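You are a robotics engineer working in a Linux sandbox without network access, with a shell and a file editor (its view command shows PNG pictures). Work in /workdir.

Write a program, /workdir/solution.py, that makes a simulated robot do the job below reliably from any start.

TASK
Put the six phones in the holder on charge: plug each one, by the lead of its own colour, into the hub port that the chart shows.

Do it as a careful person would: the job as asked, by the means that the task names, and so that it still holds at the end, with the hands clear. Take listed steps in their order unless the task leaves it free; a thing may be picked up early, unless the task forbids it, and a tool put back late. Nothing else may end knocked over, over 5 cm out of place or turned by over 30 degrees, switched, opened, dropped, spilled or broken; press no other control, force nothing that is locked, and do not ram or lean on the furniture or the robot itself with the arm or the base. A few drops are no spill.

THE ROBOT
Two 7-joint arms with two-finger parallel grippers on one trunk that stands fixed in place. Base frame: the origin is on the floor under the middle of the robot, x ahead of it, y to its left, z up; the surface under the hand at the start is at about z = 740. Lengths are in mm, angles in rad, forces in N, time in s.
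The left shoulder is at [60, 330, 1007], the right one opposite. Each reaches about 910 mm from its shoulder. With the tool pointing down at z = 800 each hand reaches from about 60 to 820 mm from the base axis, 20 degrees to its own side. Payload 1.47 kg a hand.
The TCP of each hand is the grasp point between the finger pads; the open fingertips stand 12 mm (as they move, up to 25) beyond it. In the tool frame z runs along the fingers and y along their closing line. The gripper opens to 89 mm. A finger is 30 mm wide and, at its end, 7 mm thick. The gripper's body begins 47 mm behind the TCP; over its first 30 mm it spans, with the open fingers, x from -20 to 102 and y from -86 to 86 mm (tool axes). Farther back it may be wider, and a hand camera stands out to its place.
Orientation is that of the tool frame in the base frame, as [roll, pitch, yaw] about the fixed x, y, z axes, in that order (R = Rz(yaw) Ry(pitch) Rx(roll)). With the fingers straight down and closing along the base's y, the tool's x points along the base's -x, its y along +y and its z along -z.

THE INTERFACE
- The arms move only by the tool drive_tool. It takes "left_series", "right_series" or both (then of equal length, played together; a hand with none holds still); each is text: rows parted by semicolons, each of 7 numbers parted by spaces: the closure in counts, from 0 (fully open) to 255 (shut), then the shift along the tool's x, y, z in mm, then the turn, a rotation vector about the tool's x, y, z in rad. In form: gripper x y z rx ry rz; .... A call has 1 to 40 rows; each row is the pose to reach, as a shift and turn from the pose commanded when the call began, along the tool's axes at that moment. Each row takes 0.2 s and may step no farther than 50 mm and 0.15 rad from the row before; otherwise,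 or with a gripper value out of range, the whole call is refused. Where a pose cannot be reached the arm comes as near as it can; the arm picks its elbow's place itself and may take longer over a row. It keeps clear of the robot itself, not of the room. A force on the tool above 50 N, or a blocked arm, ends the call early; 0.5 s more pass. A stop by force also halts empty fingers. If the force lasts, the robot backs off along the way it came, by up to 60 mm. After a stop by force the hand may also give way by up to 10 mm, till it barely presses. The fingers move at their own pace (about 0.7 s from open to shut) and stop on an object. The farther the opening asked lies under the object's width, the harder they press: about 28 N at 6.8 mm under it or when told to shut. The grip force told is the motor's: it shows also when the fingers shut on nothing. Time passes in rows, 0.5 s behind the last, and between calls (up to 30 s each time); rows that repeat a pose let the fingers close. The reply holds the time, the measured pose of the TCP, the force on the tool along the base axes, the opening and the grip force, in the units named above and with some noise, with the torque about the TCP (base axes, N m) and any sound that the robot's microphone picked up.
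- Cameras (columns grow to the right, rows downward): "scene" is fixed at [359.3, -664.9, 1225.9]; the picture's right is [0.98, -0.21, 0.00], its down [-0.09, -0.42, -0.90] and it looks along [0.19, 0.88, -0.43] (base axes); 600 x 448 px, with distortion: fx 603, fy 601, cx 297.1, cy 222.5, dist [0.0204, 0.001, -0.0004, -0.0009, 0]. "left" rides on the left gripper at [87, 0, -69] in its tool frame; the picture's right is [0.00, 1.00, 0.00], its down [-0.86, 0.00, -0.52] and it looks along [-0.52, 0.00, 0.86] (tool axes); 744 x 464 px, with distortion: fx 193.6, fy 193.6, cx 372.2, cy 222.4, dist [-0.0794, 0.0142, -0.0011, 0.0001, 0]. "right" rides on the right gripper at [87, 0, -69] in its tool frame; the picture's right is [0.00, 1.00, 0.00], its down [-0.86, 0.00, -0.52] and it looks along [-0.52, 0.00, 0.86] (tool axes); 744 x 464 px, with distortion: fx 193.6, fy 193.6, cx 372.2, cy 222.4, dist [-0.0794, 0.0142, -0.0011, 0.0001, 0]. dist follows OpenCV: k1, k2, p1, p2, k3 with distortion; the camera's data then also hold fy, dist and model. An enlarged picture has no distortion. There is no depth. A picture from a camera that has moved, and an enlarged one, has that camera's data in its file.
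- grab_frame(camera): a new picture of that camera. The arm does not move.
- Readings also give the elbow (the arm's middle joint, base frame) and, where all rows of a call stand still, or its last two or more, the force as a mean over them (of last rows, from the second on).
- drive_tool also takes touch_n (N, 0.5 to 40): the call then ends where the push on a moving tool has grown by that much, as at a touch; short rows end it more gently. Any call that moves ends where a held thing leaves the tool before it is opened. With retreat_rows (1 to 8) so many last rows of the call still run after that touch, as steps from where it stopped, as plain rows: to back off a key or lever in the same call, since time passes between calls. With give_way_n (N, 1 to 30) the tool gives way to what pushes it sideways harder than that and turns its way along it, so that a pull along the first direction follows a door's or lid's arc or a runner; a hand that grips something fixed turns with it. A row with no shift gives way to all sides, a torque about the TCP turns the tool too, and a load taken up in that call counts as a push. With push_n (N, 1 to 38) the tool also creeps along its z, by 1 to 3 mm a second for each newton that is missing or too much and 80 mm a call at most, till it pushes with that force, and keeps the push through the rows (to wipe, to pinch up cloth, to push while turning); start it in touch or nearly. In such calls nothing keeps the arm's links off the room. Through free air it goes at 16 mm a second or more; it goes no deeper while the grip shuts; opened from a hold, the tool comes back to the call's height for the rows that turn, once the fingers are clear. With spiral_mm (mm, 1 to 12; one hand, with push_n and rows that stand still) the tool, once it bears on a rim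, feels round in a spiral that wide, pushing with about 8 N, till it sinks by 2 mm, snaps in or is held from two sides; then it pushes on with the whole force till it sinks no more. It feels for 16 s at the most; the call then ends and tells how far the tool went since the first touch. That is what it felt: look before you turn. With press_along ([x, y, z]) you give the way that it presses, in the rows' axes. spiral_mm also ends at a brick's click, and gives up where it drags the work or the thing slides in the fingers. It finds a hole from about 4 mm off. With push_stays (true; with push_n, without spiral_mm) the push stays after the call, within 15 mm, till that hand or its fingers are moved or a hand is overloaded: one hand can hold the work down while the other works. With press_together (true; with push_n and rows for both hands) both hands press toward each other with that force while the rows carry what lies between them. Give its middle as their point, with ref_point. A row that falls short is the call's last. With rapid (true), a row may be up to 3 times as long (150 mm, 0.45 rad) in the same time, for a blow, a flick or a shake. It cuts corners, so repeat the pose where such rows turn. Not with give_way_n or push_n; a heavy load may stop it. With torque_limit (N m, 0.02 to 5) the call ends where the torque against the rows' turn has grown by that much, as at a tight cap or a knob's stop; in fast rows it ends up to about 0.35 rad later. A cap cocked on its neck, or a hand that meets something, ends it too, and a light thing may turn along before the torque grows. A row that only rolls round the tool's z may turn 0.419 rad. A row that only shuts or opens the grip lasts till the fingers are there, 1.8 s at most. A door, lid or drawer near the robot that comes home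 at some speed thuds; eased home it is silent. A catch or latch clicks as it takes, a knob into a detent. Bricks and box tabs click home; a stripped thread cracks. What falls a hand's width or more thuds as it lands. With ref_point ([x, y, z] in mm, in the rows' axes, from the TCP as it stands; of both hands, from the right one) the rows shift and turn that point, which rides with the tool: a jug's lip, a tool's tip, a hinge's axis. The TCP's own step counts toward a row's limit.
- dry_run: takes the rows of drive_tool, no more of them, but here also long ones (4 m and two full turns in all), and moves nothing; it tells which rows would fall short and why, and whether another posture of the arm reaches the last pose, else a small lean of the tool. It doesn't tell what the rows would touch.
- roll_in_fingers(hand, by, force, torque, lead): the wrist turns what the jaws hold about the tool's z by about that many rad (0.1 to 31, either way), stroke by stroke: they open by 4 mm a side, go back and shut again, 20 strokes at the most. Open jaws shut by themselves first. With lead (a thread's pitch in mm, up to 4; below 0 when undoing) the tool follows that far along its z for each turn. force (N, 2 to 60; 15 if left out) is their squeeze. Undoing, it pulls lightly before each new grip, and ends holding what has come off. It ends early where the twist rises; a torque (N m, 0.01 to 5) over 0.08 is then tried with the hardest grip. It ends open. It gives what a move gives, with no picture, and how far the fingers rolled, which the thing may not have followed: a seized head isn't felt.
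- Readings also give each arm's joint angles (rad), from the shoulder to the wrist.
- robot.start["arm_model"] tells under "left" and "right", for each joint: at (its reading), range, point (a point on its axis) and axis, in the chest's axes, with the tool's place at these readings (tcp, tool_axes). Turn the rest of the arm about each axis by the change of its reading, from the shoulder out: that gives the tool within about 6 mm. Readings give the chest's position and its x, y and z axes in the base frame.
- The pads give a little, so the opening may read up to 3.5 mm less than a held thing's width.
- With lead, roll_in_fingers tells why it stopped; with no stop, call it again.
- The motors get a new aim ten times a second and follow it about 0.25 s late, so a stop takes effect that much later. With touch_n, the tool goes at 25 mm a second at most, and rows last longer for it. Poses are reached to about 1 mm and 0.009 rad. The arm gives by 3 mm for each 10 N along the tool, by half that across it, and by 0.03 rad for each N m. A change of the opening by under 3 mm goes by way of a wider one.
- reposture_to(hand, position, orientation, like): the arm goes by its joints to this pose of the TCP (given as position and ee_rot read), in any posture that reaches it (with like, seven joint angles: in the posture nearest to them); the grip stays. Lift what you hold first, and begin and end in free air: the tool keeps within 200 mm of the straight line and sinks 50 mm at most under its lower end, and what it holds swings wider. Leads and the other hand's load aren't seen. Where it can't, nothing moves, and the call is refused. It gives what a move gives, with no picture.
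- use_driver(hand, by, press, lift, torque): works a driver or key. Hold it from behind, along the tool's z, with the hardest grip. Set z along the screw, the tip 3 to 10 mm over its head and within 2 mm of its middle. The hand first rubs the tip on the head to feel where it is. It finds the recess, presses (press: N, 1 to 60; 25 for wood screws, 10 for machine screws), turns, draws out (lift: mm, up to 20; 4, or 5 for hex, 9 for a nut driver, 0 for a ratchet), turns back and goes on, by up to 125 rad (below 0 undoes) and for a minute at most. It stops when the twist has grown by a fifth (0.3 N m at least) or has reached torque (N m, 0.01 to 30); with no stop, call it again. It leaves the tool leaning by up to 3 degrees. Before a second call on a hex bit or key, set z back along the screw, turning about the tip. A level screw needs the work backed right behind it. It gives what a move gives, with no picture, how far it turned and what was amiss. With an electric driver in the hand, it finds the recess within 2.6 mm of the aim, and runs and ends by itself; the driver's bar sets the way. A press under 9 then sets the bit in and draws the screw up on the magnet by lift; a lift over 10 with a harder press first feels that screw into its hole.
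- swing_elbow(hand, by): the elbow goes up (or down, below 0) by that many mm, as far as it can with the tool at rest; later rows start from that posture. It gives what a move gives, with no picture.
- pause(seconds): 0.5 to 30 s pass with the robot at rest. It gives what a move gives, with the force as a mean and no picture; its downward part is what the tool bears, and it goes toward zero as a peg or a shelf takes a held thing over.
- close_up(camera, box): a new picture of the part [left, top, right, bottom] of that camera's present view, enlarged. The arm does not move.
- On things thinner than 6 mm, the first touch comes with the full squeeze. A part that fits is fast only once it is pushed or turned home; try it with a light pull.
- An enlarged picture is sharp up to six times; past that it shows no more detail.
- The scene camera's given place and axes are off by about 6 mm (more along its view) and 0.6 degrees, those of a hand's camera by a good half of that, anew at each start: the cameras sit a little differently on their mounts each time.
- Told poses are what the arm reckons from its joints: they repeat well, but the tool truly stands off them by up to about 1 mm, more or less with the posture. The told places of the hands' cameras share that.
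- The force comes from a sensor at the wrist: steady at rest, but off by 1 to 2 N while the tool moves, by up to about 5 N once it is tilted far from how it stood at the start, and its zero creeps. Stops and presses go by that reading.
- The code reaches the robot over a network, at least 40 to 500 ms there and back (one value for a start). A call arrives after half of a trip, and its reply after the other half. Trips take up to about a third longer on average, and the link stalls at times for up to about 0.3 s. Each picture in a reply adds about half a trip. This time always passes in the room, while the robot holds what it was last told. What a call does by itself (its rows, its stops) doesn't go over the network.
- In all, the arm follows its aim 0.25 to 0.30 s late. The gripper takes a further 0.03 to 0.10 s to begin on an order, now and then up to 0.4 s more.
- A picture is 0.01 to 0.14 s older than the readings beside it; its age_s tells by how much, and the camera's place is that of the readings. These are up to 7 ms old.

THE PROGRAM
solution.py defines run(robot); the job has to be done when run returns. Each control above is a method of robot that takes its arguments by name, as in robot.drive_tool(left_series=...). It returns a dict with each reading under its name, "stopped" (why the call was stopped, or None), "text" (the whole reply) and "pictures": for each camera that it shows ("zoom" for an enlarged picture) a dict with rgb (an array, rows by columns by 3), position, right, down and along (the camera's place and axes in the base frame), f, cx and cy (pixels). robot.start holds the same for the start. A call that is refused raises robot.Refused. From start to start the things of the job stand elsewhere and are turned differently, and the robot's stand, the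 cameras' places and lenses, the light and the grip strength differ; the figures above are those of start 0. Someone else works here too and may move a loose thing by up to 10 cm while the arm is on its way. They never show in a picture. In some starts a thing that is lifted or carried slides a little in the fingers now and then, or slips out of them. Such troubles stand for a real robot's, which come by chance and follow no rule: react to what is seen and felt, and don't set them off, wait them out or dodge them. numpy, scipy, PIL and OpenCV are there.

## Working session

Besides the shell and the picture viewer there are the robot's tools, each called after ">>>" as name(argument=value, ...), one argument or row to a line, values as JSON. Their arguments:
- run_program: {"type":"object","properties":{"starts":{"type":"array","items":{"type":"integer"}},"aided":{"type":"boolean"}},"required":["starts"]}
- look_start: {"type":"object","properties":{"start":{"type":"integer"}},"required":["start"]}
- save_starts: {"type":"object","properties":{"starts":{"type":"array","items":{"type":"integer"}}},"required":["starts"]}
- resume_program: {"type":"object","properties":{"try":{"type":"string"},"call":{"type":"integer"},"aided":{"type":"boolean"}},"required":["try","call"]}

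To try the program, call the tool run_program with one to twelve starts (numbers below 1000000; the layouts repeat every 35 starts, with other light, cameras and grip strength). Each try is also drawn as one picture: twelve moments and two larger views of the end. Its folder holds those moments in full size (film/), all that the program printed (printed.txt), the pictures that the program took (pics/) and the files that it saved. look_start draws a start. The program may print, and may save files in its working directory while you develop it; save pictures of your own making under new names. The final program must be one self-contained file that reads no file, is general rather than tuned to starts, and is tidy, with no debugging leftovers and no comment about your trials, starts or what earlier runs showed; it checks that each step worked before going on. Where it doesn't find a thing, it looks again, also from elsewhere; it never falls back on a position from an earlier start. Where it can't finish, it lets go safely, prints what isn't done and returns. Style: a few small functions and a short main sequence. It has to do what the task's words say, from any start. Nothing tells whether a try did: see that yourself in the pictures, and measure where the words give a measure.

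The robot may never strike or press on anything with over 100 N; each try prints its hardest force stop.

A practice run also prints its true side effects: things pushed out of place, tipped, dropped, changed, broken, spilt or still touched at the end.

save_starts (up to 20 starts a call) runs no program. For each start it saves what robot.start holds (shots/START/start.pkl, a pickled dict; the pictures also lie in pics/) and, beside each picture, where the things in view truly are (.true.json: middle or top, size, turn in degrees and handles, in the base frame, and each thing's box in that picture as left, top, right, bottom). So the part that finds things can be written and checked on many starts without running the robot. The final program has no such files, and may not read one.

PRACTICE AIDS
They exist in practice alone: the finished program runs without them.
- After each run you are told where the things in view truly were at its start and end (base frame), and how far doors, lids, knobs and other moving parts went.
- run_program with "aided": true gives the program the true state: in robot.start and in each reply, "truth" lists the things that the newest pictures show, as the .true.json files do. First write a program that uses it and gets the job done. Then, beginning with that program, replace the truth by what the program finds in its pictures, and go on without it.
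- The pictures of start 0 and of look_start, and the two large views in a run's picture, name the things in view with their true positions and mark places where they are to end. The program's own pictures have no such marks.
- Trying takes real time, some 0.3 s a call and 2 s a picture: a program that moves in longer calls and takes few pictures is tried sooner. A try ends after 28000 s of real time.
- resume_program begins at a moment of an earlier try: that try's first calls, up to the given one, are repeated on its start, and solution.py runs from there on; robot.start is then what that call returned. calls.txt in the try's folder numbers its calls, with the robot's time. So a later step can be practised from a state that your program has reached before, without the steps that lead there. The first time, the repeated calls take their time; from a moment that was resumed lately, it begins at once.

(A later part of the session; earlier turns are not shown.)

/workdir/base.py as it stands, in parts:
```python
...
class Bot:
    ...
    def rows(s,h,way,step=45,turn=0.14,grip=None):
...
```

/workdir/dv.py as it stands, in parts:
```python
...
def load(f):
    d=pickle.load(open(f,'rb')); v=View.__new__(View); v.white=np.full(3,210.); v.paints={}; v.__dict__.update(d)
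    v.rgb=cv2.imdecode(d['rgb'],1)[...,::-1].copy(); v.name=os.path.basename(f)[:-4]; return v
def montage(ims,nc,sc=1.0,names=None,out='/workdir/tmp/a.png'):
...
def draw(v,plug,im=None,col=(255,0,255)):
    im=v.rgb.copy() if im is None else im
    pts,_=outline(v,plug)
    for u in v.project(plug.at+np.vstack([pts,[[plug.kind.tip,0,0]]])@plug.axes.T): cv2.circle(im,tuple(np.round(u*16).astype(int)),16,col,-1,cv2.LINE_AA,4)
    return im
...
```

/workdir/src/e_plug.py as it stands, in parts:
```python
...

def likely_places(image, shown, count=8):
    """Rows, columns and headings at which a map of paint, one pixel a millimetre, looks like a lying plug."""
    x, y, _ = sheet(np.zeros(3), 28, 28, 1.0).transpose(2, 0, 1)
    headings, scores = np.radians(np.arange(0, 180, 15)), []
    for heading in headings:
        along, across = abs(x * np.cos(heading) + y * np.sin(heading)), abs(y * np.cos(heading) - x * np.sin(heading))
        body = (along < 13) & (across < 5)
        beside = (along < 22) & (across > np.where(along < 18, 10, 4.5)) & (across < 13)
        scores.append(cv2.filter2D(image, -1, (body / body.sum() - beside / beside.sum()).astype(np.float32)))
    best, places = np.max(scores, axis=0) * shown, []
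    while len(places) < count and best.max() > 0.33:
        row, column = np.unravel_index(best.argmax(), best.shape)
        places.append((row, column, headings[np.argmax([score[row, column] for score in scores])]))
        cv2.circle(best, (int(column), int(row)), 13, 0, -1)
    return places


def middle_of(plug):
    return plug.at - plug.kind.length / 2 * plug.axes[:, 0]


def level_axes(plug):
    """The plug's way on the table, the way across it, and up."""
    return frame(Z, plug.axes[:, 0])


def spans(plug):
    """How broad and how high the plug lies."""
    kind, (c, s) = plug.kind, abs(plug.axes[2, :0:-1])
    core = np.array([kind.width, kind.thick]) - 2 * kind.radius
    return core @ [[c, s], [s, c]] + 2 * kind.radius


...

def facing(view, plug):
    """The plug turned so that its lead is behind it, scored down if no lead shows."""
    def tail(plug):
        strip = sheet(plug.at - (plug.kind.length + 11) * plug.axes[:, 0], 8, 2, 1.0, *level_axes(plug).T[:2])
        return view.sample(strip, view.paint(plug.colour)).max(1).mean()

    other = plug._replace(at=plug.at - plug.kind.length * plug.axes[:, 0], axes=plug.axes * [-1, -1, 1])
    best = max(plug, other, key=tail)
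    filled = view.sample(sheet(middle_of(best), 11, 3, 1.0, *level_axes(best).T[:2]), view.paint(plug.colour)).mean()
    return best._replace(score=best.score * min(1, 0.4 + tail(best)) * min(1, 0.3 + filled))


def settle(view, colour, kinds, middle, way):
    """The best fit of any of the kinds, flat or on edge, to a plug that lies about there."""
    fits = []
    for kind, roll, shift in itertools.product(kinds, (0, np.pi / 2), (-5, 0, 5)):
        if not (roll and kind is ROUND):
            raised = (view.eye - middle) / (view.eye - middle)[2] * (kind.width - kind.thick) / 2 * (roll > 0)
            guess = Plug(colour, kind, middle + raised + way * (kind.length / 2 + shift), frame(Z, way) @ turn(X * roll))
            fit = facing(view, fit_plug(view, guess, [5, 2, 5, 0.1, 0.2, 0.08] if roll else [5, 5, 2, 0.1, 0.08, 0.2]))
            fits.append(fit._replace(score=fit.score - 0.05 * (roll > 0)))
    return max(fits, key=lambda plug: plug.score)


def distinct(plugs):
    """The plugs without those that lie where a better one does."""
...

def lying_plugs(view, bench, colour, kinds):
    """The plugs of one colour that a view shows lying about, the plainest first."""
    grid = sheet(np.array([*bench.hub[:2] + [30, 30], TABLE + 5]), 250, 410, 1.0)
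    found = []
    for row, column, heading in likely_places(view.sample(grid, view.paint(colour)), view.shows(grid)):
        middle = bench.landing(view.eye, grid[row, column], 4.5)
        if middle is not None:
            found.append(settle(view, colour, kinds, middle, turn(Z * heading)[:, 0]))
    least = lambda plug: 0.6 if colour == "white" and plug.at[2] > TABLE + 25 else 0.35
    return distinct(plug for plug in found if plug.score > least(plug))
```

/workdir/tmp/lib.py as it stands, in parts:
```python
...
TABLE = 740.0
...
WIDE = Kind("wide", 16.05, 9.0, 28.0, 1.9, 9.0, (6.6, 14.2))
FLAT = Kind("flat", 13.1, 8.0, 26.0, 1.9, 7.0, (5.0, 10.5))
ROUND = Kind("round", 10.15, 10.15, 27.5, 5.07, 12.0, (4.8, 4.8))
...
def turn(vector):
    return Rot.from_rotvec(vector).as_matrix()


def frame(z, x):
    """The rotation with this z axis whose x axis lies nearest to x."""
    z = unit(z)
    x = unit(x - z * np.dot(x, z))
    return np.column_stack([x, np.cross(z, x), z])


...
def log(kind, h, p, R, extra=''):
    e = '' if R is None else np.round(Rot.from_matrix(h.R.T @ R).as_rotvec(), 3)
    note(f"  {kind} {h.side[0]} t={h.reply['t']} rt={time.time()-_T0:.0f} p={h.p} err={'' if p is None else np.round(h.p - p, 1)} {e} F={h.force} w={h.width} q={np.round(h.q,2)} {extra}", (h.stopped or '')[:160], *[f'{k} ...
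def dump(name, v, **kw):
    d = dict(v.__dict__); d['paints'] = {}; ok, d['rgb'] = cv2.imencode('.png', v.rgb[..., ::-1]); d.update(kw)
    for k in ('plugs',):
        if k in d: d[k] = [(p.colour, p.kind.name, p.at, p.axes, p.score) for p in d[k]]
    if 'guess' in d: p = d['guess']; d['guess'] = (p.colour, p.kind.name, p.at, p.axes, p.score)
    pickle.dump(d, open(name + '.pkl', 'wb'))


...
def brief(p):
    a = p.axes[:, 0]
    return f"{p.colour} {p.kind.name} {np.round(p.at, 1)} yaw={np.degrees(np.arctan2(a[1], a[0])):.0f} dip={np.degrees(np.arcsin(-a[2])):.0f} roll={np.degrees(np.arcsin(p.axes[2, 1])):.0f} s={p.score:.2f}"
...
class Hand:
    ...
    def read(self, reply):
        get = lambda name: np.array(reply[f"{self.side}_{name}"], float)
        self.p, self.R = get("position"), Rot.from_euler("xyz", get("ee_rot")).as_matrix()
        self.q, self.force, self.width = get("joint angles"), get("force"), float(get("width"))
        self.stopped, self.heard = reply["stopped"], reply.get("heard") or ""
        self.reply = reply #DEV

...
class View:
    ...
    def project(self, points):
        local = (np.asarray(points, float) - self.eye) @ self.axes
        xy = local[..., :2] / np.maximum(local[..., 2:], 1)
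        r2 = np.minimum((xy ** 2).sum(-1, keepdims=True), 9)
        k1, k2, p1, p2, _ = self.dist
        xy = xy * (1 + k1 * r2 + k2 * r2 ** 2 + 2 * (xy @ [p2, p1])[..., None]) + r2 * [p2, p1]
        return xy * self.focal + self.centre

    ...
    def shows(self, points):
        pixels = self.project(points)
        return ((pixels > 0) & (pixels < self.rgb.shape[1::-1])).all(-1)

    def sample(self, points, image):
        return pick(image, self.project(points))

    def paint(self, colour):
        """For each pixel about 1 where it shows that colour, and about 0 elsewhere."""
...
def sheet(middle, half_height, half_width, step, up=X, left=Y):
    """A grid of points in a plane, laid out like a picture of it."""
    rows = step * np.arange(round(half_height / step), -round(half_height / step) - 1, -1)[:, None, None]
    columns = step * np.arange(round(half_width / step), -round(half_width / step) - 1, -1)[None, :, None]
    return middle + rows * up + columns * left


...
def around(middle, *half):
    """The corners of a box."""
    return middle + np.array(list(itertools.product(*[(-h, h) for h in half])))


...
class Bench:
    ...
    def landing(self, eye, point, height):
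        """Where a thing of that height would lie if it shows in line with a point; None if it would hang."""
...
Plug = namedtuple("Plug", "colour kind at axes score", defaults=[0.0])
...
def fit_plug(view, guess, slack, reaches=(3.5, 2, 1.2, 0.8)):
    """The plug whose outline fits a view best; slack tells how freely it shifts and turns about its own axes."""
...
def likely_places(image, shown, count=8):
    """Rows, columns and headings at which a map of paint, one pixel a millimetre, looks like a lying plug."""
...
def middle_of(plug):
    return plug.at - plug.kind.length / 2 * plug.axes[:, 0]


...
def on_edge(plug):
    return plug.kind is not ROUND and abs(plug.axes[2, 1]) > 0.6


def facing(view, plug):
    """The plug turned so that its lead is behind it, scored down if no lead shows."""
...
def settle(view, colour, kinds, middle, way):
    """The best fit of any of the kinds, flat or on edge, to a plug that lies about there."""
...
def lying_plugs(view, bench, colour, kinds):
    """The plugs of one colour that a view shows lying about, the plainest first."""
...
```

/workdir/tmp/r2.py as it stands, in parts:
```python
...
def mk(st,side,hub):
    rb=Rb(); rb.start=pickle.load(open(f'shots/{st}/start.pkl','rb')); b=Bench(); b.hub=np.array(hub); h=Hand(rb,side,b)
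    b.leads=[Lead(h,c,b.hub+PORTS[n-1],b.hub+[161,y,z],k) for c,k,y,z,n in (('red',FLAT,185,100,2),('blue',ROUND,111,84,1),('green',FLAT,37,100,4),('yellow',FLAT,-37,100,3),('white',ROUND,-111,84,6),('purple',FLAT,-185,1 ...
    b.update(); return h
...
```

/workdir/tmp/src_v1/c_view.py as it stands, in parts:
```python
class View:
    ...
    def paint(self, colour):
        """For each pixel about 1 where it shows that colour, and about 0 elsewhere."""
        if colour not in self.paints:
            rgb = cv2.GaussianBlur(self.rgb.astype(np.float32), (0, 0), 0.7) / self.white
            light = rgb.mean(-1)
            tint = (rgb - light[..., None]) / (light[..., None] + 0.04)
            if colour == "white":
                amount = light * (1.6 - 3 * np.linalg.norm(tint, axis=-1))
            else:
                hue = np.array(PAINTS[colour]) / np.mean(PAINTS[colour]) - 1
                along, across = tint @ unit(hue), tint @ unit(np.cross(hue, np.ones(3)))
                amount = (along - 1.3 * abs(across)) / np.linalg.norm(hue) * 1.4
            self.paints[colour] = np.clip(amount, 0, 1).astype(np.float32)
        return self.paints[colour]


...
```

```bash
cd /workdir && for s in 8 0; do grep -n "stopped" runs/015_start$s/log.txt | grep -v "changed by as much\|sank\|stopped in row 3$" | cut -c1-60,150-330 | head -4; done; n=$(grep -n "stopped" runs/015_start8/log.txt | grep -v "changed by as much\|push_n" | head -1 | cut -d: -f1); sed -n "$((n-11)),$((n+1))p" runs/015_start8/log.txt | cut -c1-150
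```

```text
405:  move l t=442.5 rt=1007 p=[493.4 116.5 793.5] err=[ 48.} stopped in row 4 (left hand): the force on the tool passed its limit at 50 N (the readings are from after the stop); the commanded pose is now the measured one stops so far: 1, th
247:  repo l t=277.9 rt=582 p=[716.3 319.3 868.1] err=[ 37. .93 -0.62 -0.57] [-0.01  0.44 -0.54 -0.76 -0.13 -0.75  0.15] stopped (left hand): the force on the tool passed its limit at 50 N (the readings are from after the stop); the commande
267:  repo l t=296.3 rt=610 p=[705.7 346.7 848.7] err=[ 26.4.37 -0.33  0.94] [-0.4   0.66  1.03 -1.1   0.63 -1.03 -0.59] stopped (left hand): the force on the tool passed its limit at 63 N (the readings are from after the stop); the commande
  move l t=432.8 rt=978 p=[516.8 115.4 798.2] err=  F=[0.9 1.4 6.2] w=16.1 q=[ 1.62  1.25 -0.69  2.45  0.91 -0.97  0.76] {'push_n': 18, 'press_along':
  press 18  [[-3.4, -1.0, -6.1]] 
SEAT the blue lead's plug for the hub 8.2  [[-3.4, -1.0, -6.1]] 
  move l t=434.2 rt=982 p=[516.8 115.4 798.1] err=  F=[-1.3  1.1 -1.3] w=21.3 q=[ 1.62  1.25 -0.69  2.45  0.91 -0.97  0.76] {} 
  move l t=435.2 rt=985 p=[515.2 114.2 797.2] err=[-1.6 -1.2 -3.9]  F=[-1.6  0.4 -0.3] w=21.3 q=[ 1.62  1.24 -0.69  2.45  0.9  -0.96  0.75] {} 
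  move l t=436.4 rt=989 p=[515.2 115.1 797.2] err=  F=[ 0.6  2.  -0.8] w=16.1 q=[ 1.62  1.24 -0.69  2.45  0.9  -0.96  0.75] {} 
  move l t=439.2 rt=998 p=[514.9 115.2 793.4] err=  F=[-6.1  1.5 23.8] w=16.1 q=[ 1.62  1.29 -0.67  2.42  0.96 -0.98  0.75] {'push_n': 24, 'press_alon
  press 24 snap [] 
AGAIN True 16.1
TRUE [542.0, 115.0, 788.0] yaw 91.0 tilt 6 z [765.0, 811.0]
  move l t=441.0 rt=1003 p=[514.9 115.1 793.5] err=  F=[-1.4  0.4 -0.2] w=22.0 q=[ 1.62  1.28 -0.67  2.42  0.96 -0.98  0.74] {} 
  move l t=442.5 rt=1007 p=[493.4 116.5 793.5] err=[ 48.5   1.4 -12. ]  F=[-1.5  0.5 -0.4] w=22.0 q=[ 1.76  1.34 -0.71  2.49  0.99 -0.91  0.84] {} sto
  move l t=443.7 rt=1010 p=[493.7 117.  890.3] err=[0.3 0.5 0.3]  F=[-0.9  0.6 -0.9] w=22.0 q=[ 1.88  1.04 -0.93  2.67  0.84 -0.86  0.71] {}  stops so
```

```bash
cd /workdir && sed -n "238,247p;262,267p" runs/015_start0/log.txt | cut -c1-210
```

```text
===== the red lead's plug for the phone 0 266.9 call 196
  repo l t=268.7 rt=569 p=[533.3 289.6 946. ] err=[-0.3  0.3  0.1] [ 0. -0. -0.] F=[ 0.7 -0.1 -0.4] w=88.7 q=[ 0.08 -0.19  0.01  2.47 -0.07  0.46  0.15] [ 0.02  0.   -0.02 -0.   -0.01  0.    0.01] 
search 40 160 ['red wide [742.6 426.2 742.7] yaw=4 dip=2 roll=0 s=0.86', 'red flat [744.5 390.2 742.4] yaw=4 dip=3 roll=4 s=0.83']
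crossed [np.float64(0.0), np.float64(0.0)]
grip Grip(back=42, way=1, roll=-0.12, lean=0.21)
  repo l t=271.6 rt=575 p=[568.6 306.1 927.7] err=[-0.5 -0.3  0.2] [ 0. -0. -0.] F=[ 0.7 -0.5 -0.3] w=88.7 q=[-0.04 -0.07  0.01  2.55 -0.5  -0.01 -0.02] [ 0.15  0.   -0.16 -0.01 -0.09  0.01  0.08] 
  repo l t=273.1 rt=576 p=[570.6 337.4 920.6] err=[0.1 0.3 0.3] [ 0.    0.   -0.01] F=[ 1.8  0.3 -0.5] w=88.7 q=[ 0.05  0.09 -0.38  2.52 -1.1  -0.49 -0.03] [ 0.02  0.   -0.02 -0.    0.   -0.    0.  ] 
  repo l t=274.6 rt=578 p=[586.5 302.1 915.2] err=[-0.2 -0.3  0.6] [-0.01 -0.   -0.  ] F=[ 0.5 -0.2 -0.9] w=88.7 q=[ 0.25  0.52 -0.72  1.96 -1.73 -1.04 -0.22] [ 0.03  0.01 -0.04 -0.01  0.01 -0.02  0.01] 
  repo l t=276.0 rt=580 p=[636.3 313.6 931.5] err=[ 0.2 -0.1  0.3] [-0.  0. -0.] F=[ 0.  -0.1 -0.6] w=88.7 q=[ 0.28  0.76 -0.82  1.42 -1.97 -1.18 -0.3 ] [ 0.01  0.01 -0.02 -0.    0.02 -0.01  0.  ] 
  repo l t=277.9 rt=582 p=[716.3 319.3 868.1] err=[ 37.  -68.8  -8.9] [-0.24  0.4   0.38] F=[ 1.2  0.2 -0.9] w=88.7 q=[ 0.12  0.73 -0.45  1.51 -1.93 -0.62 -0.57] [-0.01  0.44 -0.54 -0.76 -0.13 -0.75  0.15] stop
search 40 160 ['red wide [742.5 426.  742.8] yaw=4 dip=2 roll=1 s=0.87', 'red flat [744.5 390.  742.4] yaw=4 dip=3 roll=2 s=0.81']
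grip Grip(back=42, way=1, roll=-0.12, lean=0.21)
  repo l t=291.9 rt=605 p=[607.8 318.3 915.8] err=[ 0.3 -0.3  0.4] [0. 0. 0.] F=[ 1.8 -0.5 -0.5] w=88.7 q=[-0.14  0.12  0.33  2.44  0.8  -0.25  0.24] [-0.03  0.    0.04 -0.    0.02 -0.01 -0.02]  stops so far: 1
  repo l t=293.2 rt=606 p=[631.5 336.4 907.4] err=[-0.4 -0.1  0.7] [-0.  0.  0.] F=[ 2.1 -0.1 -0.4] w=88.7 q=[-0.25  0.36  0.59  2.22  1.24 -0.62  0.25] [-0.01  0.    0.01  0.   -0.01 -0.01  0.  ]  stops so far
  repo l t=294.4 rt=607 p=[648.6 351.4 899.7] err=[ 0.4  0.  -0.1] [ 0.  0. -0.] F=[ 1.8 -0.2  0.1] w=88.7 q=[-0.32  0.64  0.78  1.85  1.58 -0.92  0.29] [-0.03  0.02  0.04 -0.01 -0.01 -0.03 -0.  ]  stops so far
  repo l t=296.3 rt=610 p=[705.7 346.7 848.7] err=[ 26.4 -41.4 -28.5] [ 0.39  0.44 -0.93] F=[-2.2 -0.3  1.5] w=89.6 q=[-0.08  0.58  0.29  1.89  1.37 -0.33  0.94] [-0.4   0.66  1.03 -1.1   0.63 -1.03 -0.59] stop
```

```bash
cd /workdir && cat > tmp/mine.py <<'E'
import re,glob,numpy as np,sys
np.set_printoptions(precision=2,suppress=True,linewidth=200)
arr=lambda s:np.array(s.split(),float)
ok=[];dev=[];ref=[]
for f in sorted(glob.glob('/workdir/runs/0%s_start*/log.txt'%sys.argv[1])):
    prev={}
    for l in open(f):
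        m=re.match(r'  (repo|move) (\w) .* q=\[(.*?)\] (\[(.*?)\])?',l)
        if m:
            q=arr(m[3])
            if m[1]=='repo':
                d=arr(m[5]); (dev if abs(d).max()>0.22 else ok).append((f[14:-8],m[2],prev.get(m[2]),q+d,q,'stopped' in l))
            prev[m[2]]=q
        m=re.match(r'REFUSED (\d) \[(.*?)\] \[(.*?)\]',l)
        if m: ref.append((f[14:-8],int(m[1]),arr(m[2]),arr(m[3])))
print(len(ok),len(dev),len(ref))
if __name__=='__main__':
  for d in dev: print(d[0],d[1],'like',d[3],'got',d[4],'STOP'*d[5])
  L=np.array([o[3] for o in ok]); print('ok range',L.min(0),L.max(0))
  for r in ref:
    if r[1]==0: print(r[0],r[2],r[3])
E
python3 tmp/mine.py '1[345]' | head -70
```

```text
1591 26 93
013_start0 r like [ 0.67  0.73  0.23  1.96  0.44 -1.06 -0.84] got [ 0.38  0.83  0.62  1.93  0.41 -1.14 -1.11] 
013_start8 r like [ 0.74  0.   -0.04  2.46 -0.97  0.41  1.55] got [-0.16  0.01  0.86  2.46 -1.    0.41  1.57] 
013_start8 r like [ 0.95  0.79 -0.02  1.8   1.05 -1.17 -0.46] got [ 1.83  1.52 -1.4   1.68  2.62 -0.18 -1.06] 
015_start0 l like [ 0.11  1.17 -0.99  0.75 -2.06 -1.37 -0.42] got [ 0.12  0.73 -0.45  1.51 -1.93 -0.62 -0.57] STOP
015_start0 l like [-0.48  1.24  1.32  0.79  2.   -1.36  0.35] got [-0.08  0.58  0.29  1.89  1.37 -0.33  0.94] STOP
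015_start0 l like [-0.32  0.02  0.68  2.18  1.99 -0.45  0.85] got [-0.01  0.02  0.36  2.18  2.01 -0.45  0.83] 
015_start12 r like [ 0.63 -0.04 -0.07  2.38 -0.12  0.32  0.68] got [ 0.9  -0.04 -0.34  2.38 -0.17  0.32  0.72] 
015_start3 r like [ 0.41  1.22 -1.08  0.64 -2.15 -1.38 -0.05] got [-0.51  0.61  0.81  1.74 -0.66  0.84 -2.47] 
015_start3 l like [ 0.07 -0.    0.35  2.23 -0.46  0.83  0.08] got [-0.19 -0.    0.61  2.23 -0.46  0.83  0.08] 
015_start3 r like [ 0.45 -0.06 -0.01  2.3  -0.34  0.54  0.7 ] got [ 0.68 -0.06 -0.24  2.3  -0.36  0.54  0.71] 
015_start3 l like [ 1.06  0.26 -0.9   1.97  0.14  0.72  0.59] got [ 1.19  0.39 -0.87  1.82  0.2   0.78  0.97] STOP
015_start3 l like [ 1.31  0.1  -1.11  2.13  0.54  0.83  0.6 ] got [ 1.25  0.27 -0.96  1.96  0.35  0.76  0.83] STOP
015_start5 l like [ 0.56 -0.04  0.    2.42 -0.59  0.6   1.6 ] got [ 0.86 -0.04 -0.3   2.42 -0.6   0.61  1.61] 
015_start5 l like [-0.08 -0.04  0.5   2.33 -0.54  0.48  0.31] got [ 0.18 -0.04  0.24  2.33 -0.56  0.48  0.33] 
015_start5 l like [ 0.04  0.    0.37  2.24 -0.19  0.64  0.79] got [-0.19 -0.    0.6   2.24 -0.19  0.64  0.79] 
015_start5 l like [ 0.01 -0.03  0.42  2.26 -0.22  0.66  0.79] got [-0.23 -0.03  0.66  2.26 -0.21  0.65  0.78] 
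015_start5 l like [ 0.07 -0.04  0.39  2.28 -0.17  0.64  0.8 ] got [ 0.38 -0.04  0.08  2.28 -0.19  0.64  0.81] 
015_start5 r like [ 0.83  0.62 -0.04  2.28  0.84 -1.21 -0.16] got [ 0.44  0.67  0.39  2.24  0.78 -1.37 -0.36] 
015_start5 l like [0.32 0.01 0.09 2.36 0.2  0.28 0.81] got [-0.12  0.01  0.52  2.36  0.2   0.28  0.8 ] 
015_start5 l like [ 0.03 -0.03  0.43  2.24 -0.21  0.7   0.79] got [ 0.28 -0.03  0.18  2.24 -0.22  0.7   0.79] 
015_start7 r like [ 0.9   1.24 -0.85  0.51  0.47  1.6   2.61] got [ 0.77  1.25 -0.38  0.36  0.05  1.64  2.71] 
015_start7 r like [ 0.46 -0.04 -0.02  2.29 -0.34  0.55  0.71] got [ 0.75 -0.04 -0.3   2.29 -0.36  0.55  0.72] 
015_start8 l like [-0.05 -0.04  0.5   2.26 -0.27  0.7   1.04] got [ 0.19 -0.04  0.26  2.26 -0.29  0.7   1.05] 
015_start8 l like [ 0.69  0.54 -0.05  2.45  0.67 -1.26 -0.08] got [ 0.07  0.66  0.62  2.4   0.61 -1.46 -0.4 ] 
015_start8 l like [-0.03  0.01  0.47  2.26 -0.22  0.57  1.16] got [-0.28  0.01  0.72  2.26 -0.22  0.58  1.16] 
015_start8 l like [ 0.2   0.01  0.18  2.16 -0.27  1.02  1.45] got [ 0.59  0.01 -0.21  2.16 -0.26  1.02  1.44] 
ok range [-1.74 -1.11 -1.9   0.32 -2.66 -1.44 -2.81] [2.38 1.31 1.8  3.03 2.63 1.79 2.89]
015_start0 [-1.2  -0.44  1.78  2.83  0.6  -0.47  0.13] [-1.22 -0.52  1.89  2.85  0.65 -0.58  0.24]
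015_start0 [ 0.5   0.95  0.1   0.84 -0.06  1.49  0.46] [0.52 1.06 0.04 0.66 0.04 1.62 0.37]
015_start0 [ 0.42  1.07  0.35  0.68 -0.23  1.61  0.47] [ 0.39  1.09  0.44  0.66 -0.3   1.63  0.48]
015_start0 [ 0.61  1.08 -0.23  0.66  0.27  1.64  0.29] [ 0.65  1.07 -0.35  0.68  0.36  1.63  0.26]
015_start0 [ 0.53  0.94  0.05  0.83 -0.04  1.5   0.45] [0.52 1.06 0.05 0.66 0.03 1.61 0.37]
015_start0 [ 0.42  1.06  0.33  0.68 -0.21  1.61  0.46] [ 0.39  1.09  0.43  0.66 -0.29  1.63  0.48]
015_start0 [0.51 1.25 0.02 0.31 0.07 1.78 0.39] [ 0.57  1.28 -0.26  0.27  0.32  1.8   0.33]
015_start0 [ 0.54  0.94  0.04  0.85 -0.03  1.49  0.45] [0.52 1.06 0.04 0.66 0.04 1.62 0.37]
015_start0 [ 0.42  1.06  0.34  0.69 -0.23  1.61  0.47] [ 0.38  1.09  0.45  0.65 -0.31  1.64  0.49]
015_start0 [ 0.61  1.06 -0.22  0.69  0.25  1.62  0.29] [ 0.65  1.06 -0.32  0.69  0.34  1.62  0.27]
015_start0 [ 0.51  0.94  0.09  0.85 -0.07  1.49  0.46] [0.52 1.06 0.04 0.66 0.04 1.62 0.37]
015_start0 [ 0.59  1.04 -0.17  0.7   0.21  1.6   0.32] [ 0.64  1.07 -0.3   0.67  0.33  1.63  0.28]
015_start0 [ 0.41  1.08  0.38  0.67 -0.26  1.63  0.47] [ 0.39  1.09  0.44  0.65 -0.3   1.63  0.49]
015_start0 [0.49 0.98 0.14 0.79 0.04 1.54 0.64] [0.41 1.1  0.16 0.61 0.12 1.65 0.54]
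015_start0 [0.45 1.11 0.06 0.57 0.2  1.67 0.54] [ 0.49  1.15 -0.11  0.5   0.36  1.71  0.48]
015_start0 [ 0.35  1.15  0.38  0.55 -0.07  1.67  0.6 ] [ 0.32  1.18  0.52  0.51 -0.19  1.69  0.63]
015_start12 [-0.43 -0.77  1.26  2.81  1.04  0.39  0.06] [-0.45 -0.82  1.33  2.82  1.15  0.39 -0.11]
015_start12 [ 1.4   0.78 -0.23  2.92  1.03 -1.39  0.53] [ 1.45  0.8  -0.22  2.91  1.1  -1.38  0.56]
015_start12 [ 0.29  0.14  0.86  2.98  1.15 -0.96  0.66] [ 0.17  0.09  0.99  2.99  1.15 -0.91  0.67]
015_start12 [ 0.29  0.14  0.86  2.98  1.15 -0.96  0.66] [ 0.22  0.06  0.95  2.96  1.24 -0.87  0.58]
```

```bash
cd /workdir && cat > tmp/m2.py <<'E'
import sys; sys.argv=['x','1[345]']
from mine import *
R=[r for r in ref if 0.9<r[3][3]<2.75 and 0.9<r[2][3]<2.75]
for r in R: print(r[0],r[1],r[2],r[3])
L=np.array([o[3] for o in ok]); 
for lo,hi in ((-1.5,-1.3),(-1.3,-1.15),(-1.15,-1.0),(-1.0,-0.8)):
    s=L[(L[:,5]>lo)&(L[:,5]<=hi)]; print(lo,hi,len(s),'q7',np.round(np.percentile(s[:,6],[0,10,50,90,100]),2))
E
cd tmp && python3 m2.py; grep -h -i "refus" ../runs/015_start7/calls.txt | cut -c1-400 | head -3
```

```text
1591 26 93
015_start0 3 [ 0.3   0.13 -0.15  2.12 -0.93  0.29 -0.79] [ 0.23  0.29 -0.35  1.95 -1.64 -0.55 -0.64]
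015_start0 3 [-0.08  0.34 -0.02  2.07  0.17  0.56  2.58] [ 0.06  0.13  0.01  2.7   0.08 -0.83 -0.03]
015_start0 2 [ 0.02  0.23 -0.04  2.38  0.11 -0.13  1.29] [ 0.06  0.13  0.01  2.7   0.08 -0.83 -0.03]
015_start0 3 [-0.11  0.1   0.2   2.26  0.83  0.45  1.48] [-0.32  0.02  0.68  2.19  1.99 -0.46  0.85]
015_start0 2 [-0.07  0.05  0.29  2.22  1.43  0.01  1.15] [-0.32  0.02  0.68  2.19  1.99 -0.46  0.85]
015_start12 3 [ 1.3   0.48 -1.11  2.21  0.77  0.63  2.53] [ 1.06  0.27 -0.39  2.54  0.87 -0.65  0.76]
015_start12 3 [ 0.03  0.38 -0.16  1.93 -1.43 -0.13 -0.83] [ 0.14  0.5  -0.35  1.73 -1.87 -0.75 -0.79]
015_start5 3 [ 0.49  0.25 -0.03  1.93 -0.92  0.54 -0.41] [ 0.29  0.35 -0.09  1.81 -1.8  -0.3  -0.24]
015_start5 3 [ 1.15  0.32 -0.28  2.27  1.38  0.   -0.96] [ 1.51  0.51 -0.47  2.29  1.58 -0.43 -0.39]
015_start7 3 [ 0.7   0.48 -0.68  1.97  0.54  0.63  2.67] [ 0.71  0.31 -0.24  2.46  0.65 -0.6   0.82]
015_start7 3 [ 0.4   0.39 -0.47  2.01  0.49  0.65  2.19] [ 0.48  0.24 -0.17  2.55  0.48 -0.62  0.7 ]
015_start7 3 [ 0.2   0.23  0.01  2.29 -1.06  0.17 -0.76] [ 0.01  0.44 -0.03  1.98 -1.85 -0.48 -0.58]
015_start8 3 [ 0.26  0.45 -0.21  1.84 -1.5  -0.21 -1.24] [ 0.29  0.59 -0.44  1.7  -2.11 -0.98 -0.64]
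-1.5 -1.3 10 q7 [-0.34 -0.21  0.47  0.84  0.87]
-1.3 -1.15 46 q7 [-0.85 -0.2  -0.04  2.08  2.08]
-1.15 -1.0 42 q7 [-0.85 -0.6  -0.26  0.13  0.64]
-1.0 -0.8 47 q7 [-0.74 -0.6   0.03  0.66  0.67]
```

```bash
cd /workdir
cat > tmp/ev.py <<'E'
"""offline check of the plug finder on search dumps"""
from r2 import *
import re
def hub_of(f):
    m=re.findall(r'^ports \d+ \[(.*?)\]',open(os.path.dirname(f)+'/log.txt').read(),re.M); return np.array(m[-1].split(),float)[6:9]
def bench_of(f,_c={}):
    d=os.path.dirname(f)
    if d not in _c: _c[d]=mk(0,'left',hub_of(f)).bench
    return _c[d]
def truths(v,c):
    out={}
    for t in v.truths or []:
        for k,n in ((True,'wide'),(False,'small')):
            if t['name']==f'{c} {n} plug': out[k]=t
    return out
def one(f):
    v=load(f); c=v.name.split('_')[-1]; T=truths(v,c); kinds=[WIDE,ROUND if c in('white','blue') else FLAT]
    ps=lying_plugs(v,bench_of(f),c,kinds); rows=[]
    for p in ps:
        m=middle_of(p); d={k:np.linalg.norm((m-t['centre'])[:2]) for k,t in T.items()}
        k=min(d,key=d.get) if d else None
        rows.append(('ok' if k is not None and d[k]<9 and k==(p.kind is WIDE) else 'kind' if k is not None and d[k]<9 else 'false',p.score,p.kind.name,on_edge(p),p.at,k))
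    lying=[k for k,t in T.items() if t['centre'][2]<752 and v.shows(np.array(t['centre'])+around(np.zeros(3),22,22,0)).all()]
    miss=[k for k in lying if not any(r[0]=='ok' and r[5]==k for r in rows)]
    return f,rows,miss,len(lying)
if __name__=='__main__':
    from multiprocessing import Pool
    fs=[f for p in sys.argv[1].split() for f in sorted(glob.glob(f'runs/{p}_start*/*_search_*.pkl')) if 'purple' not in f][::int(sys.argv[2])]
    t=time.time(); R=Pool(2).map(one,fs); pickle.dump(R,open('tmp/ev.pkl','wb'))
    print(len(fs),'views',round(time.time()-t),'s; lying',sum(r[3] for r in R),'missed',sum(len(r[2]) for r in R))
    for tag_ in ('ok','kind','false'):
        s=np.array([x[1] for r in R for x in r[1] if x[0]==tag_]); print(tag_,len(s),np.histogram(s,[0,.4,.45,.5,.55,.6,.65,.7,.8,1])[0])
E
export PYTHONPATH=$PYTHONPATH:/workdir:/workdir/tmp; ls runs/01[345]_start*/*_search_*.pkl | wc -l; OMP_NUM_THREADS=1 timeout 560 python3 tmp/ev.py '01[345]' 2
```

```text
460
183 views 74 s; lying 196 missed 16
ok 199 [ 3  3  4  1 12  9 16 75 76]
kind 20 [1 1 1 6 0 2 6 3 0]
false 123 [24 26 15 19 14 19  4  2  0]
```

```bash
cd /workdir && export PYTHONPATH=$PYTHONPATH:/workdir:/workdir/tmp; cat > tmp/ev2.py <<'E'
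from ev import *
R=pickle.load(open('tmp/ev.pkl','rb')); ims=[];nm=[]
def crop(v,at,r=32):
    g=sheet(np.array(at,float),r,r,r/70); return v.sample(g,v.rgb)
want=sys.argv[1].split(','); lo,hi=map(float,sys.argv[2:4]); seen=[]
for f,rows,miss,_ in R:
    v=None
    items=[(r[4],f'{r[0][0]} {r[2][0]}{"E"*int(r[3])} {r[1]:.2f} z{r[4][2]-740:.0f}') for r in rows if r[0] in want and lo<r[1]<hi]
    if 'miss' in want and miss:
        v=load(f); T=truths(v,v.name.split('_')[-1]); items+=[(np.array(T[k]['centre']),'miss '+v.name.split('_')[-1][:2]+' '+'sw'[k]) for k in miss]
    for at,n in items:
        key=(os.path.dirname(f),n[0],tuple(np.round(at[:2]/15)))
        if key in seen: continue
        seen.append(key); v=v or load(f); ims.append(crop(v,at)); nm.append(n)
print(len(ims)); montage(ims[:60],10,1.0,nm)
E
python3 tmp/ev2.py false,kind,miss 0.5 1
```

```text
63
```

View /workdir/tmp/a.png

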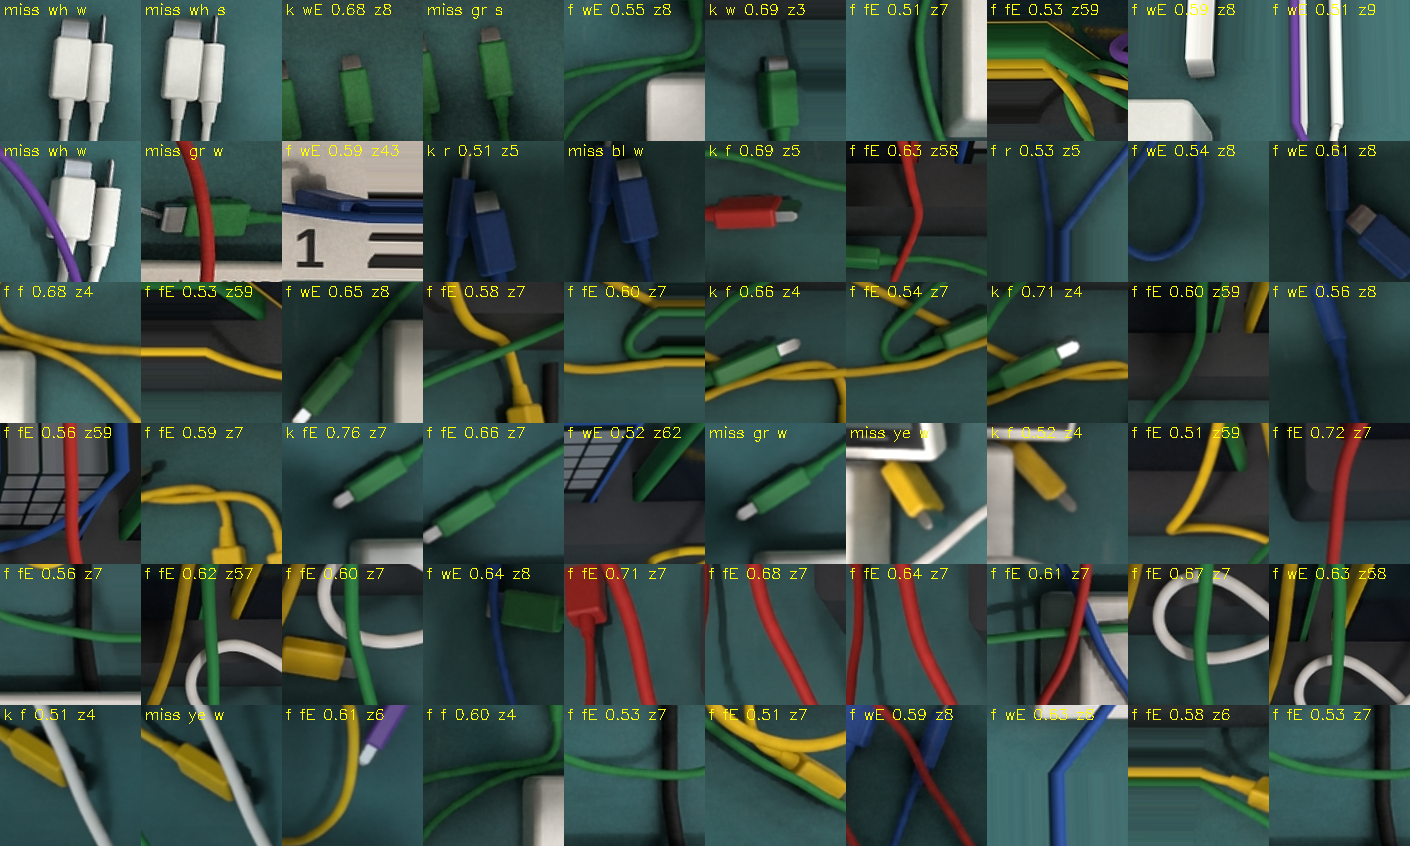

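```bash
cd /workdir && export PYTHONPATH=$PYTHONPATH:/workdir:/workdir/tmp; python3 - <<'E'
from ev import *
R=pickle.load(open('tmp/ev.pkl','rb')); ims=[];nm=[]; seen=set()
for f,rows,miss,_ in R:
    if miss and ('white' in f or 'blue' in f) and (os.path.dirname(f),f[-8:]) not in seen:
        seen.add((os.path.dirname(f),f[-8:]))
        v=load(f); c=v.name.split('_')[-1]; T=truths(v,c); b=bench_of(f); print(f,miss,{k:t['centre'] for k,t in T.items()})
        grid = sheet(np.array([*b.hub[:2] + [30, 30], TABLE + 5]), 250, 410, 1.0)
        im=v.rgb.copy()
        for r,cc,h in likely_places(v.sample(grid, v.paint(c)), v.shows(grid)):
            m=b.landing(v.eye,grid[r,cc],4.5)
            if m is None: print('  x',grid[r,cc][:2]); continue
            p=settle(v,c,[WIDE,ROUND],m,turn(Z*h)[:,0]); print('  ',m,round(np.degrees(h)),brief(p)); draw(v,p,im)
        ims.append(im); ims.append((v.paint(c)*255).astype(np.uint8))
montage(ims,2,0.9)
E
```

```text
runs/013_start0/025_search_white.pkl [True, False] {True: [627.0, -97.0, 744.0], False: [627.0, -110.0, 745.0]}
   [631.04 -95.51 744.5 ] 0 white round [641.8 -95.9 744.7] yaw=-5 dip=-0 roll=0 s=0.41
   [ 619.02 -101.52  744.5 ] 90 white round [619.6 -87.4 743.9] yaw=85 dip=1 roll=0 s=0.20
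   [517.06  95.85 778.5 ] 105 white wide [521.6  77.3 778.7] yaw=-76 dip=-0 roll=1 s=0.37
   [536.63 126.98 778.5 ] 90 white wide [537.4 114.1 782. ] yaw=-87 dip=-1 roll=-89 s=0.24
   [513.5 125.2 778.5] 90 white round [512.3 138.9 778.6] yaw=90 dip=0 roll=1 s=0.45
   [572.2   46.94 778.5 ] 90 white round [573.1  27.  778.6] yaw=-90 dip=-0 roll=-0 s=0.43
   [519.73 165.23 778.5 ] 0 white round [507.2 165.7 778.3] yaw=-177 dip=-0 roll=-0 s=0.29
   [511.72  30.04 778.5 ] 90 white round [512.2  19.6 778.6] yaw=-90 dip=-0 roll=0 s=0.40
runs/015_start0/124_search_white.pkl [True] {True: [632.0, -104.0, 745.0], False: [630.0, -119.0, 745.0]}
   [561.33 226.5  779.5 ] 0 white wide [577.1 224.7 784.5] yaw=-1 dip=-2 roll=83 s=0.40
  x [758.86 -57.18]
   [ 636.9  -104.52  744.5 ] 0 white round [ 654.6 -107.6  745.4] yaw=-9 dip=-2 roll=0 s=0.46
   [566.65 205.24 779.5 ] 15 white round [577.6 208.9 779.4] yaw=13 dip=1 roll=-0 s=0.43
   [552.47 200.81 779.5 ] 15 white round [566.3 207.  779.6] yaw=18 dip=-0 roll=-0 s=0.31
   [527.67 221.18 779.5 ] 120 white wide [523.4 234.6 779. ] yaw=100 dip=1 roll=-1 s=0.36
   [ 624.88 -112.53  744.5 ] 90 white wide [628.2 -95.3 744.9] yaw=85 dip=-1 roll=-1 s=0.18
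   [549.82 228.27 779.5 ] 120 white round [544.  241.4 779.5] yaw=119 dip=-0 roll=-0 s=0.32
runs/015_start12/046_search_blue.pkl [True] {True: [526.0, 250.0, 748.0], False: [544.0, 265.0, 745.0]}
   [523.4  247.58 744.5 ] 0 blue round [541.  249.4 744.8] yaw=12 dip=0 roll=-0 s=0.51
   [541.43 264.61 744.5 ] 0 blue round [555.9 262.8 744.8] yaw=-8 dip=-1 roll=-0 s=0.59
  x [709.42 198.57]
  x [684.42 204.57]
   [510.38 246.58 744.5 ] 15 blue wide [491.  240.5 747.9] yaw=-162 dip=0 roll=-86 s=0.42
   [528.41 266.61 744.5 ] 165 blue wide [542.1 265.7 747.7] yaw=-6 dip=1 roll=-89 s=0.43
   [454.29 281.64 744.5 ] 150 blue wide [462.2 277.5 748. ] yaw=-27 dip=0 roll=-88 s=0.34
   [536.43 251.59 744.5 ] 90 blue wide [535.6 231.8 744.5] yaw=-82 dip=-0 roll=0 s=0.18
```

View /workdir/tmp/a.png

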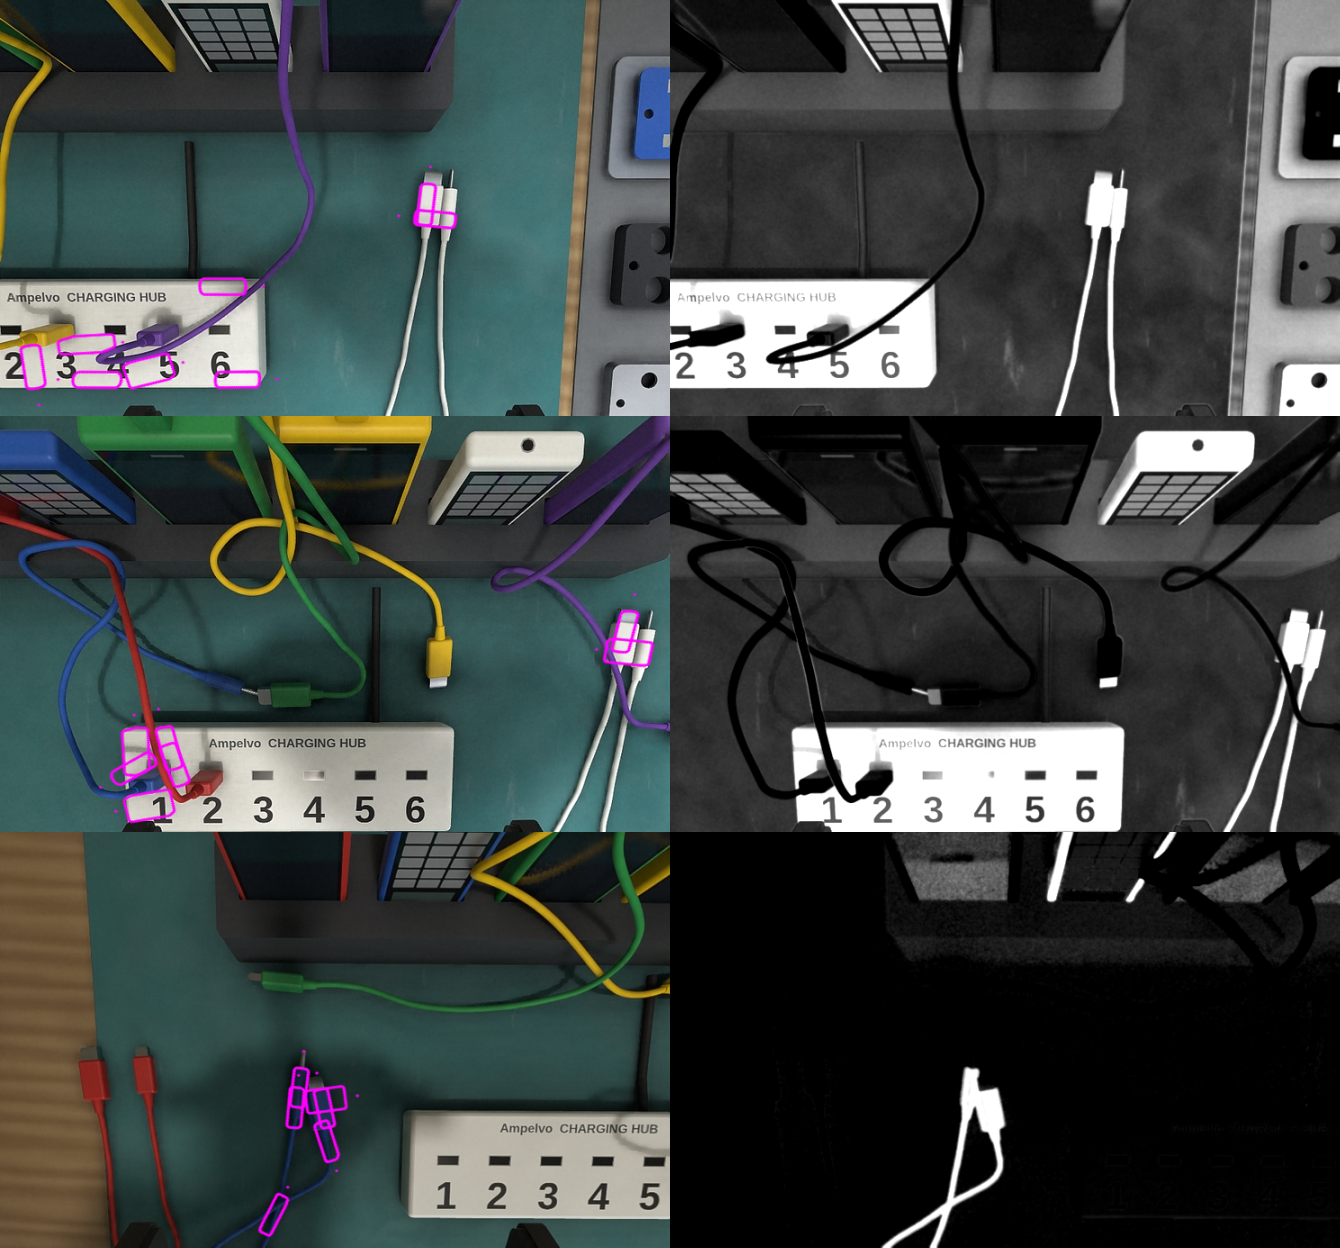

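```bash
cd /workdir && export PYTHONPATH=$PYTHONPATH:/workdir:/workdir/tmp; python3 - <<'E'
from ev import *
ims=[];nm=[]
for f,m,yaw in (('runs/013_start0/025_search_white.pkl',[627,-97,744.5],0),('runs/015_start0/124_search_white.pkl',[633,-104,744.5],-10),('runs/015_start12/046_search_blue.pkl',[526,249,744.5],12)):
    v=load(f); c=v.name.split('_')[-1]; way=turn(Z*np.radians(yaw))[:,0]
    for kind,roll in ((WIDE,0),(WIDE,np.pi/2),(ROUND,0)):
        g=Plug(c,kind,np.array(m)+way*14,frame(Z,way)@turn(X*roll))
        p=fit_plug(v,g,[5,5,2,.1,.08,.2]); q=facing(v,p); print(f[-18:],brief(p),round(q.score,2))
        im=draw(v,p); u=v.project(np.array(m)).astype(int); ims.append(cv2.resize(im[u[1]-45:u[1]+45,u[0]-36:u[0]+36],None,fx=2,fy=2))
montage(ims,9,1.1)
E
```

```text
5_search_white.pkl white wide [641.7 -99.2 744.4] yaw=-5 dip=-0 roll=-1 s=0.41 0.41
5_search_white.pkl white wide [641.1 -96.2 746.8] yaw=-3 dip=-11 roll=79 s=0.39 0.39
5_search_white.pkl white round [641.5 -95.8 744.7] yaw=-5 dip=-0 roll=0 s=0.41 0.41
4_search_white.pkl white wide [ 647.1 -106.1  744.2] yaw=-7 dip=-0 roll=1 s=0.40 0.4
4_search_white.pkl white wide [ 646.5 -106.7  745.9] yaw=-7 dip=0 roll=79 s=0.41 0.41
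4_search_white.pkl white round [ 647.9 -105.4  744.6] yaw=-2 dip=1 roll=0 s=0.25 0.25
46_search_blue.pkl blue wide [540.6 252.8 745.9] yaw=11 dip=1 roll=-7 s=0.59 0.59
46_search_blue.pkl blue wide [541.4 249.5 746.2] yaw=12 dip=-1 roll=86 s=0.53 0.53
46_search_blue.pkl blue round [541.4 249.6 745. ] yaw=12 dip=-0 roll=0 s=0.47 0.47
```

View /workdir/tmp/a.png

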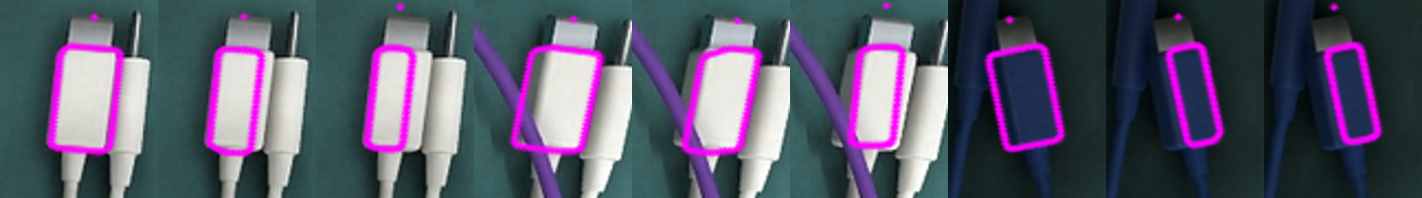

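```bash
cd /workdir && export PYTHONPATH=$PYTHONPATH:/workdir:/workdir/tmp; cp -r src tmp/src_v2; python3 - <<'E'
import re
p='src/c_view.py'; s=open(p).read()
s=s.replace("amount = light * (1.6 - 3 * np.linalg.norm(tint, axis=-1))","amount = light * (2.9 - 5.4 * np.linalg.norm(tint, axis=-1)) - 0.5")
open(p,'w').write(s)
p='src/e_plug.py'; s=open(p).read()
a=s.index('def likely_places'); b=s.index('def middle_of')
s=s[:a]+'''def likely_places(image, shown):
    """Rows, columns and headings at which a map of paint, one pixel a millimetre, looks like a lying plug."""
    x, y, _ = sheet(np.zeros(3), 28, 28, 1.0).transpose(2, 0, 1)
    headings, scores = np.radians(np.arange(0, 180, 15)), []
    for heading in headings:
        along, across = abs(x * np.cos(heading) + y * np.sin(heading)), abs(y * np.cos(heading) - x * np.sin(heading))
        body = (along < 13) & (across < 5)
        beside = (along < 22) & (across > np.where(along < 18, 10, 4.5)) & (across < 13)
        scores.append(cv2.filter2D(image, -1, (body / body.sum() - beside / beside.sum()).astype(np.float32)))
    best = np.max(scores, axis=0) * cv2.erode(shown.astype(np.uint8), np.ones((25, 25)))
    while best.max() > 0.33:
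        row, column = np.unravel_index(best.argmax(), best.shape)
        cv2.circle(best, (int(column), int(row)), 10, 0, -1)
        yield row, column, headings[np.argmax([score[row, column] for score in scores])]


'''+s[b:]
a=s.index('def facing'); b=s.index('def settle')
s=s[:a]+'''def footprint(plug, ahead, half_length, half_width):
    """Points in a level strip along a lying plug, about a place so far ahead of its front."""
    return sheet(plug.at + ahead * plug.axes[:, 0], half_length, half_width, 1.0, *level_axes(plug).T[:2])


def facing(view, plug):
    """The plug turned so that its lead is behind it; scored down unless its colour fills it and ends at its tip."""
    paint = lambda *strip: view.sample(footprint(*strip), view.paint(plug.colour))
    tail = lambda plug: paint(plug, -plug.kind.length - 11, 8, 2).max(1).mean()
    other = plug._replace(at=plug.at - plug.kind.length * plug.axes[:, 0], axes=plug.axes * [-1, -1, 1])
    best = max(plug, other, key=tail)
    filled = paint(best, -plug.kind.length / 2, 11, 3).mean()
    beyond = paint(best, 15 if plug.colour == "white" else 5, 2, 4).max(1).mean()
    return best._replace(score=best.score * min(1, 0.4 + tail(best)) * min(1, 0.3 + filled) * (1 - 0.5 * beyond))


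'''+s[b:]
s=s.replace("fits.append(fit._replace(score=fit.score - 0.05 * (roll > 0)))","fits.append(fit._replace(score=fit.score + 0.012 * (spans(fit)[0] - WIDE.width)))")
a=s.index('def lying_plugs')
s=s[:a]+'''def lying_plugs(view, bench, colour, kinds):
    """The plugs of one colour that a view shows lying about, the plainest first."""
    grid = sheet(np.array([*bench.hub[:2] + [30, 30], TABLE + 5]), 250, 410, 1.0)
    found = []
    for row, column, heading in likely_places(view.sample(grid, view.paint(colour)), view.shows(grid)):
        middle = bench.landing(view.eye, grid[row, column], 4.5)
        if middle is not None and not (colour == "white" and np.all(abs(middle - bench.hub) < [45, 110, 15])):
            found.append(settle(view, colour, kinds, middle, turn(Z * heading)[:, 0]))
        if len(found) == 8:
            break
    return distinct(plug for plug in found if plug.score > 0.3)
'''
open(p,'w').write(s)
E
OMP_NUM_THREADS=1 timeout 560 python3 tmp/ev.py '01[345]' 2;  python3 tmp/ev2.py false,kind,miss 0.4 1
```

```text
183 views 91 s; lying 196 missed 25
ok 188 [ 7  3 12  4  5 10 23 83 41]
kind 30 [4 2 6 1 3 2 5 7 0]
false 52 [34 13  4  1  0  0  0  0  0]
35
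```

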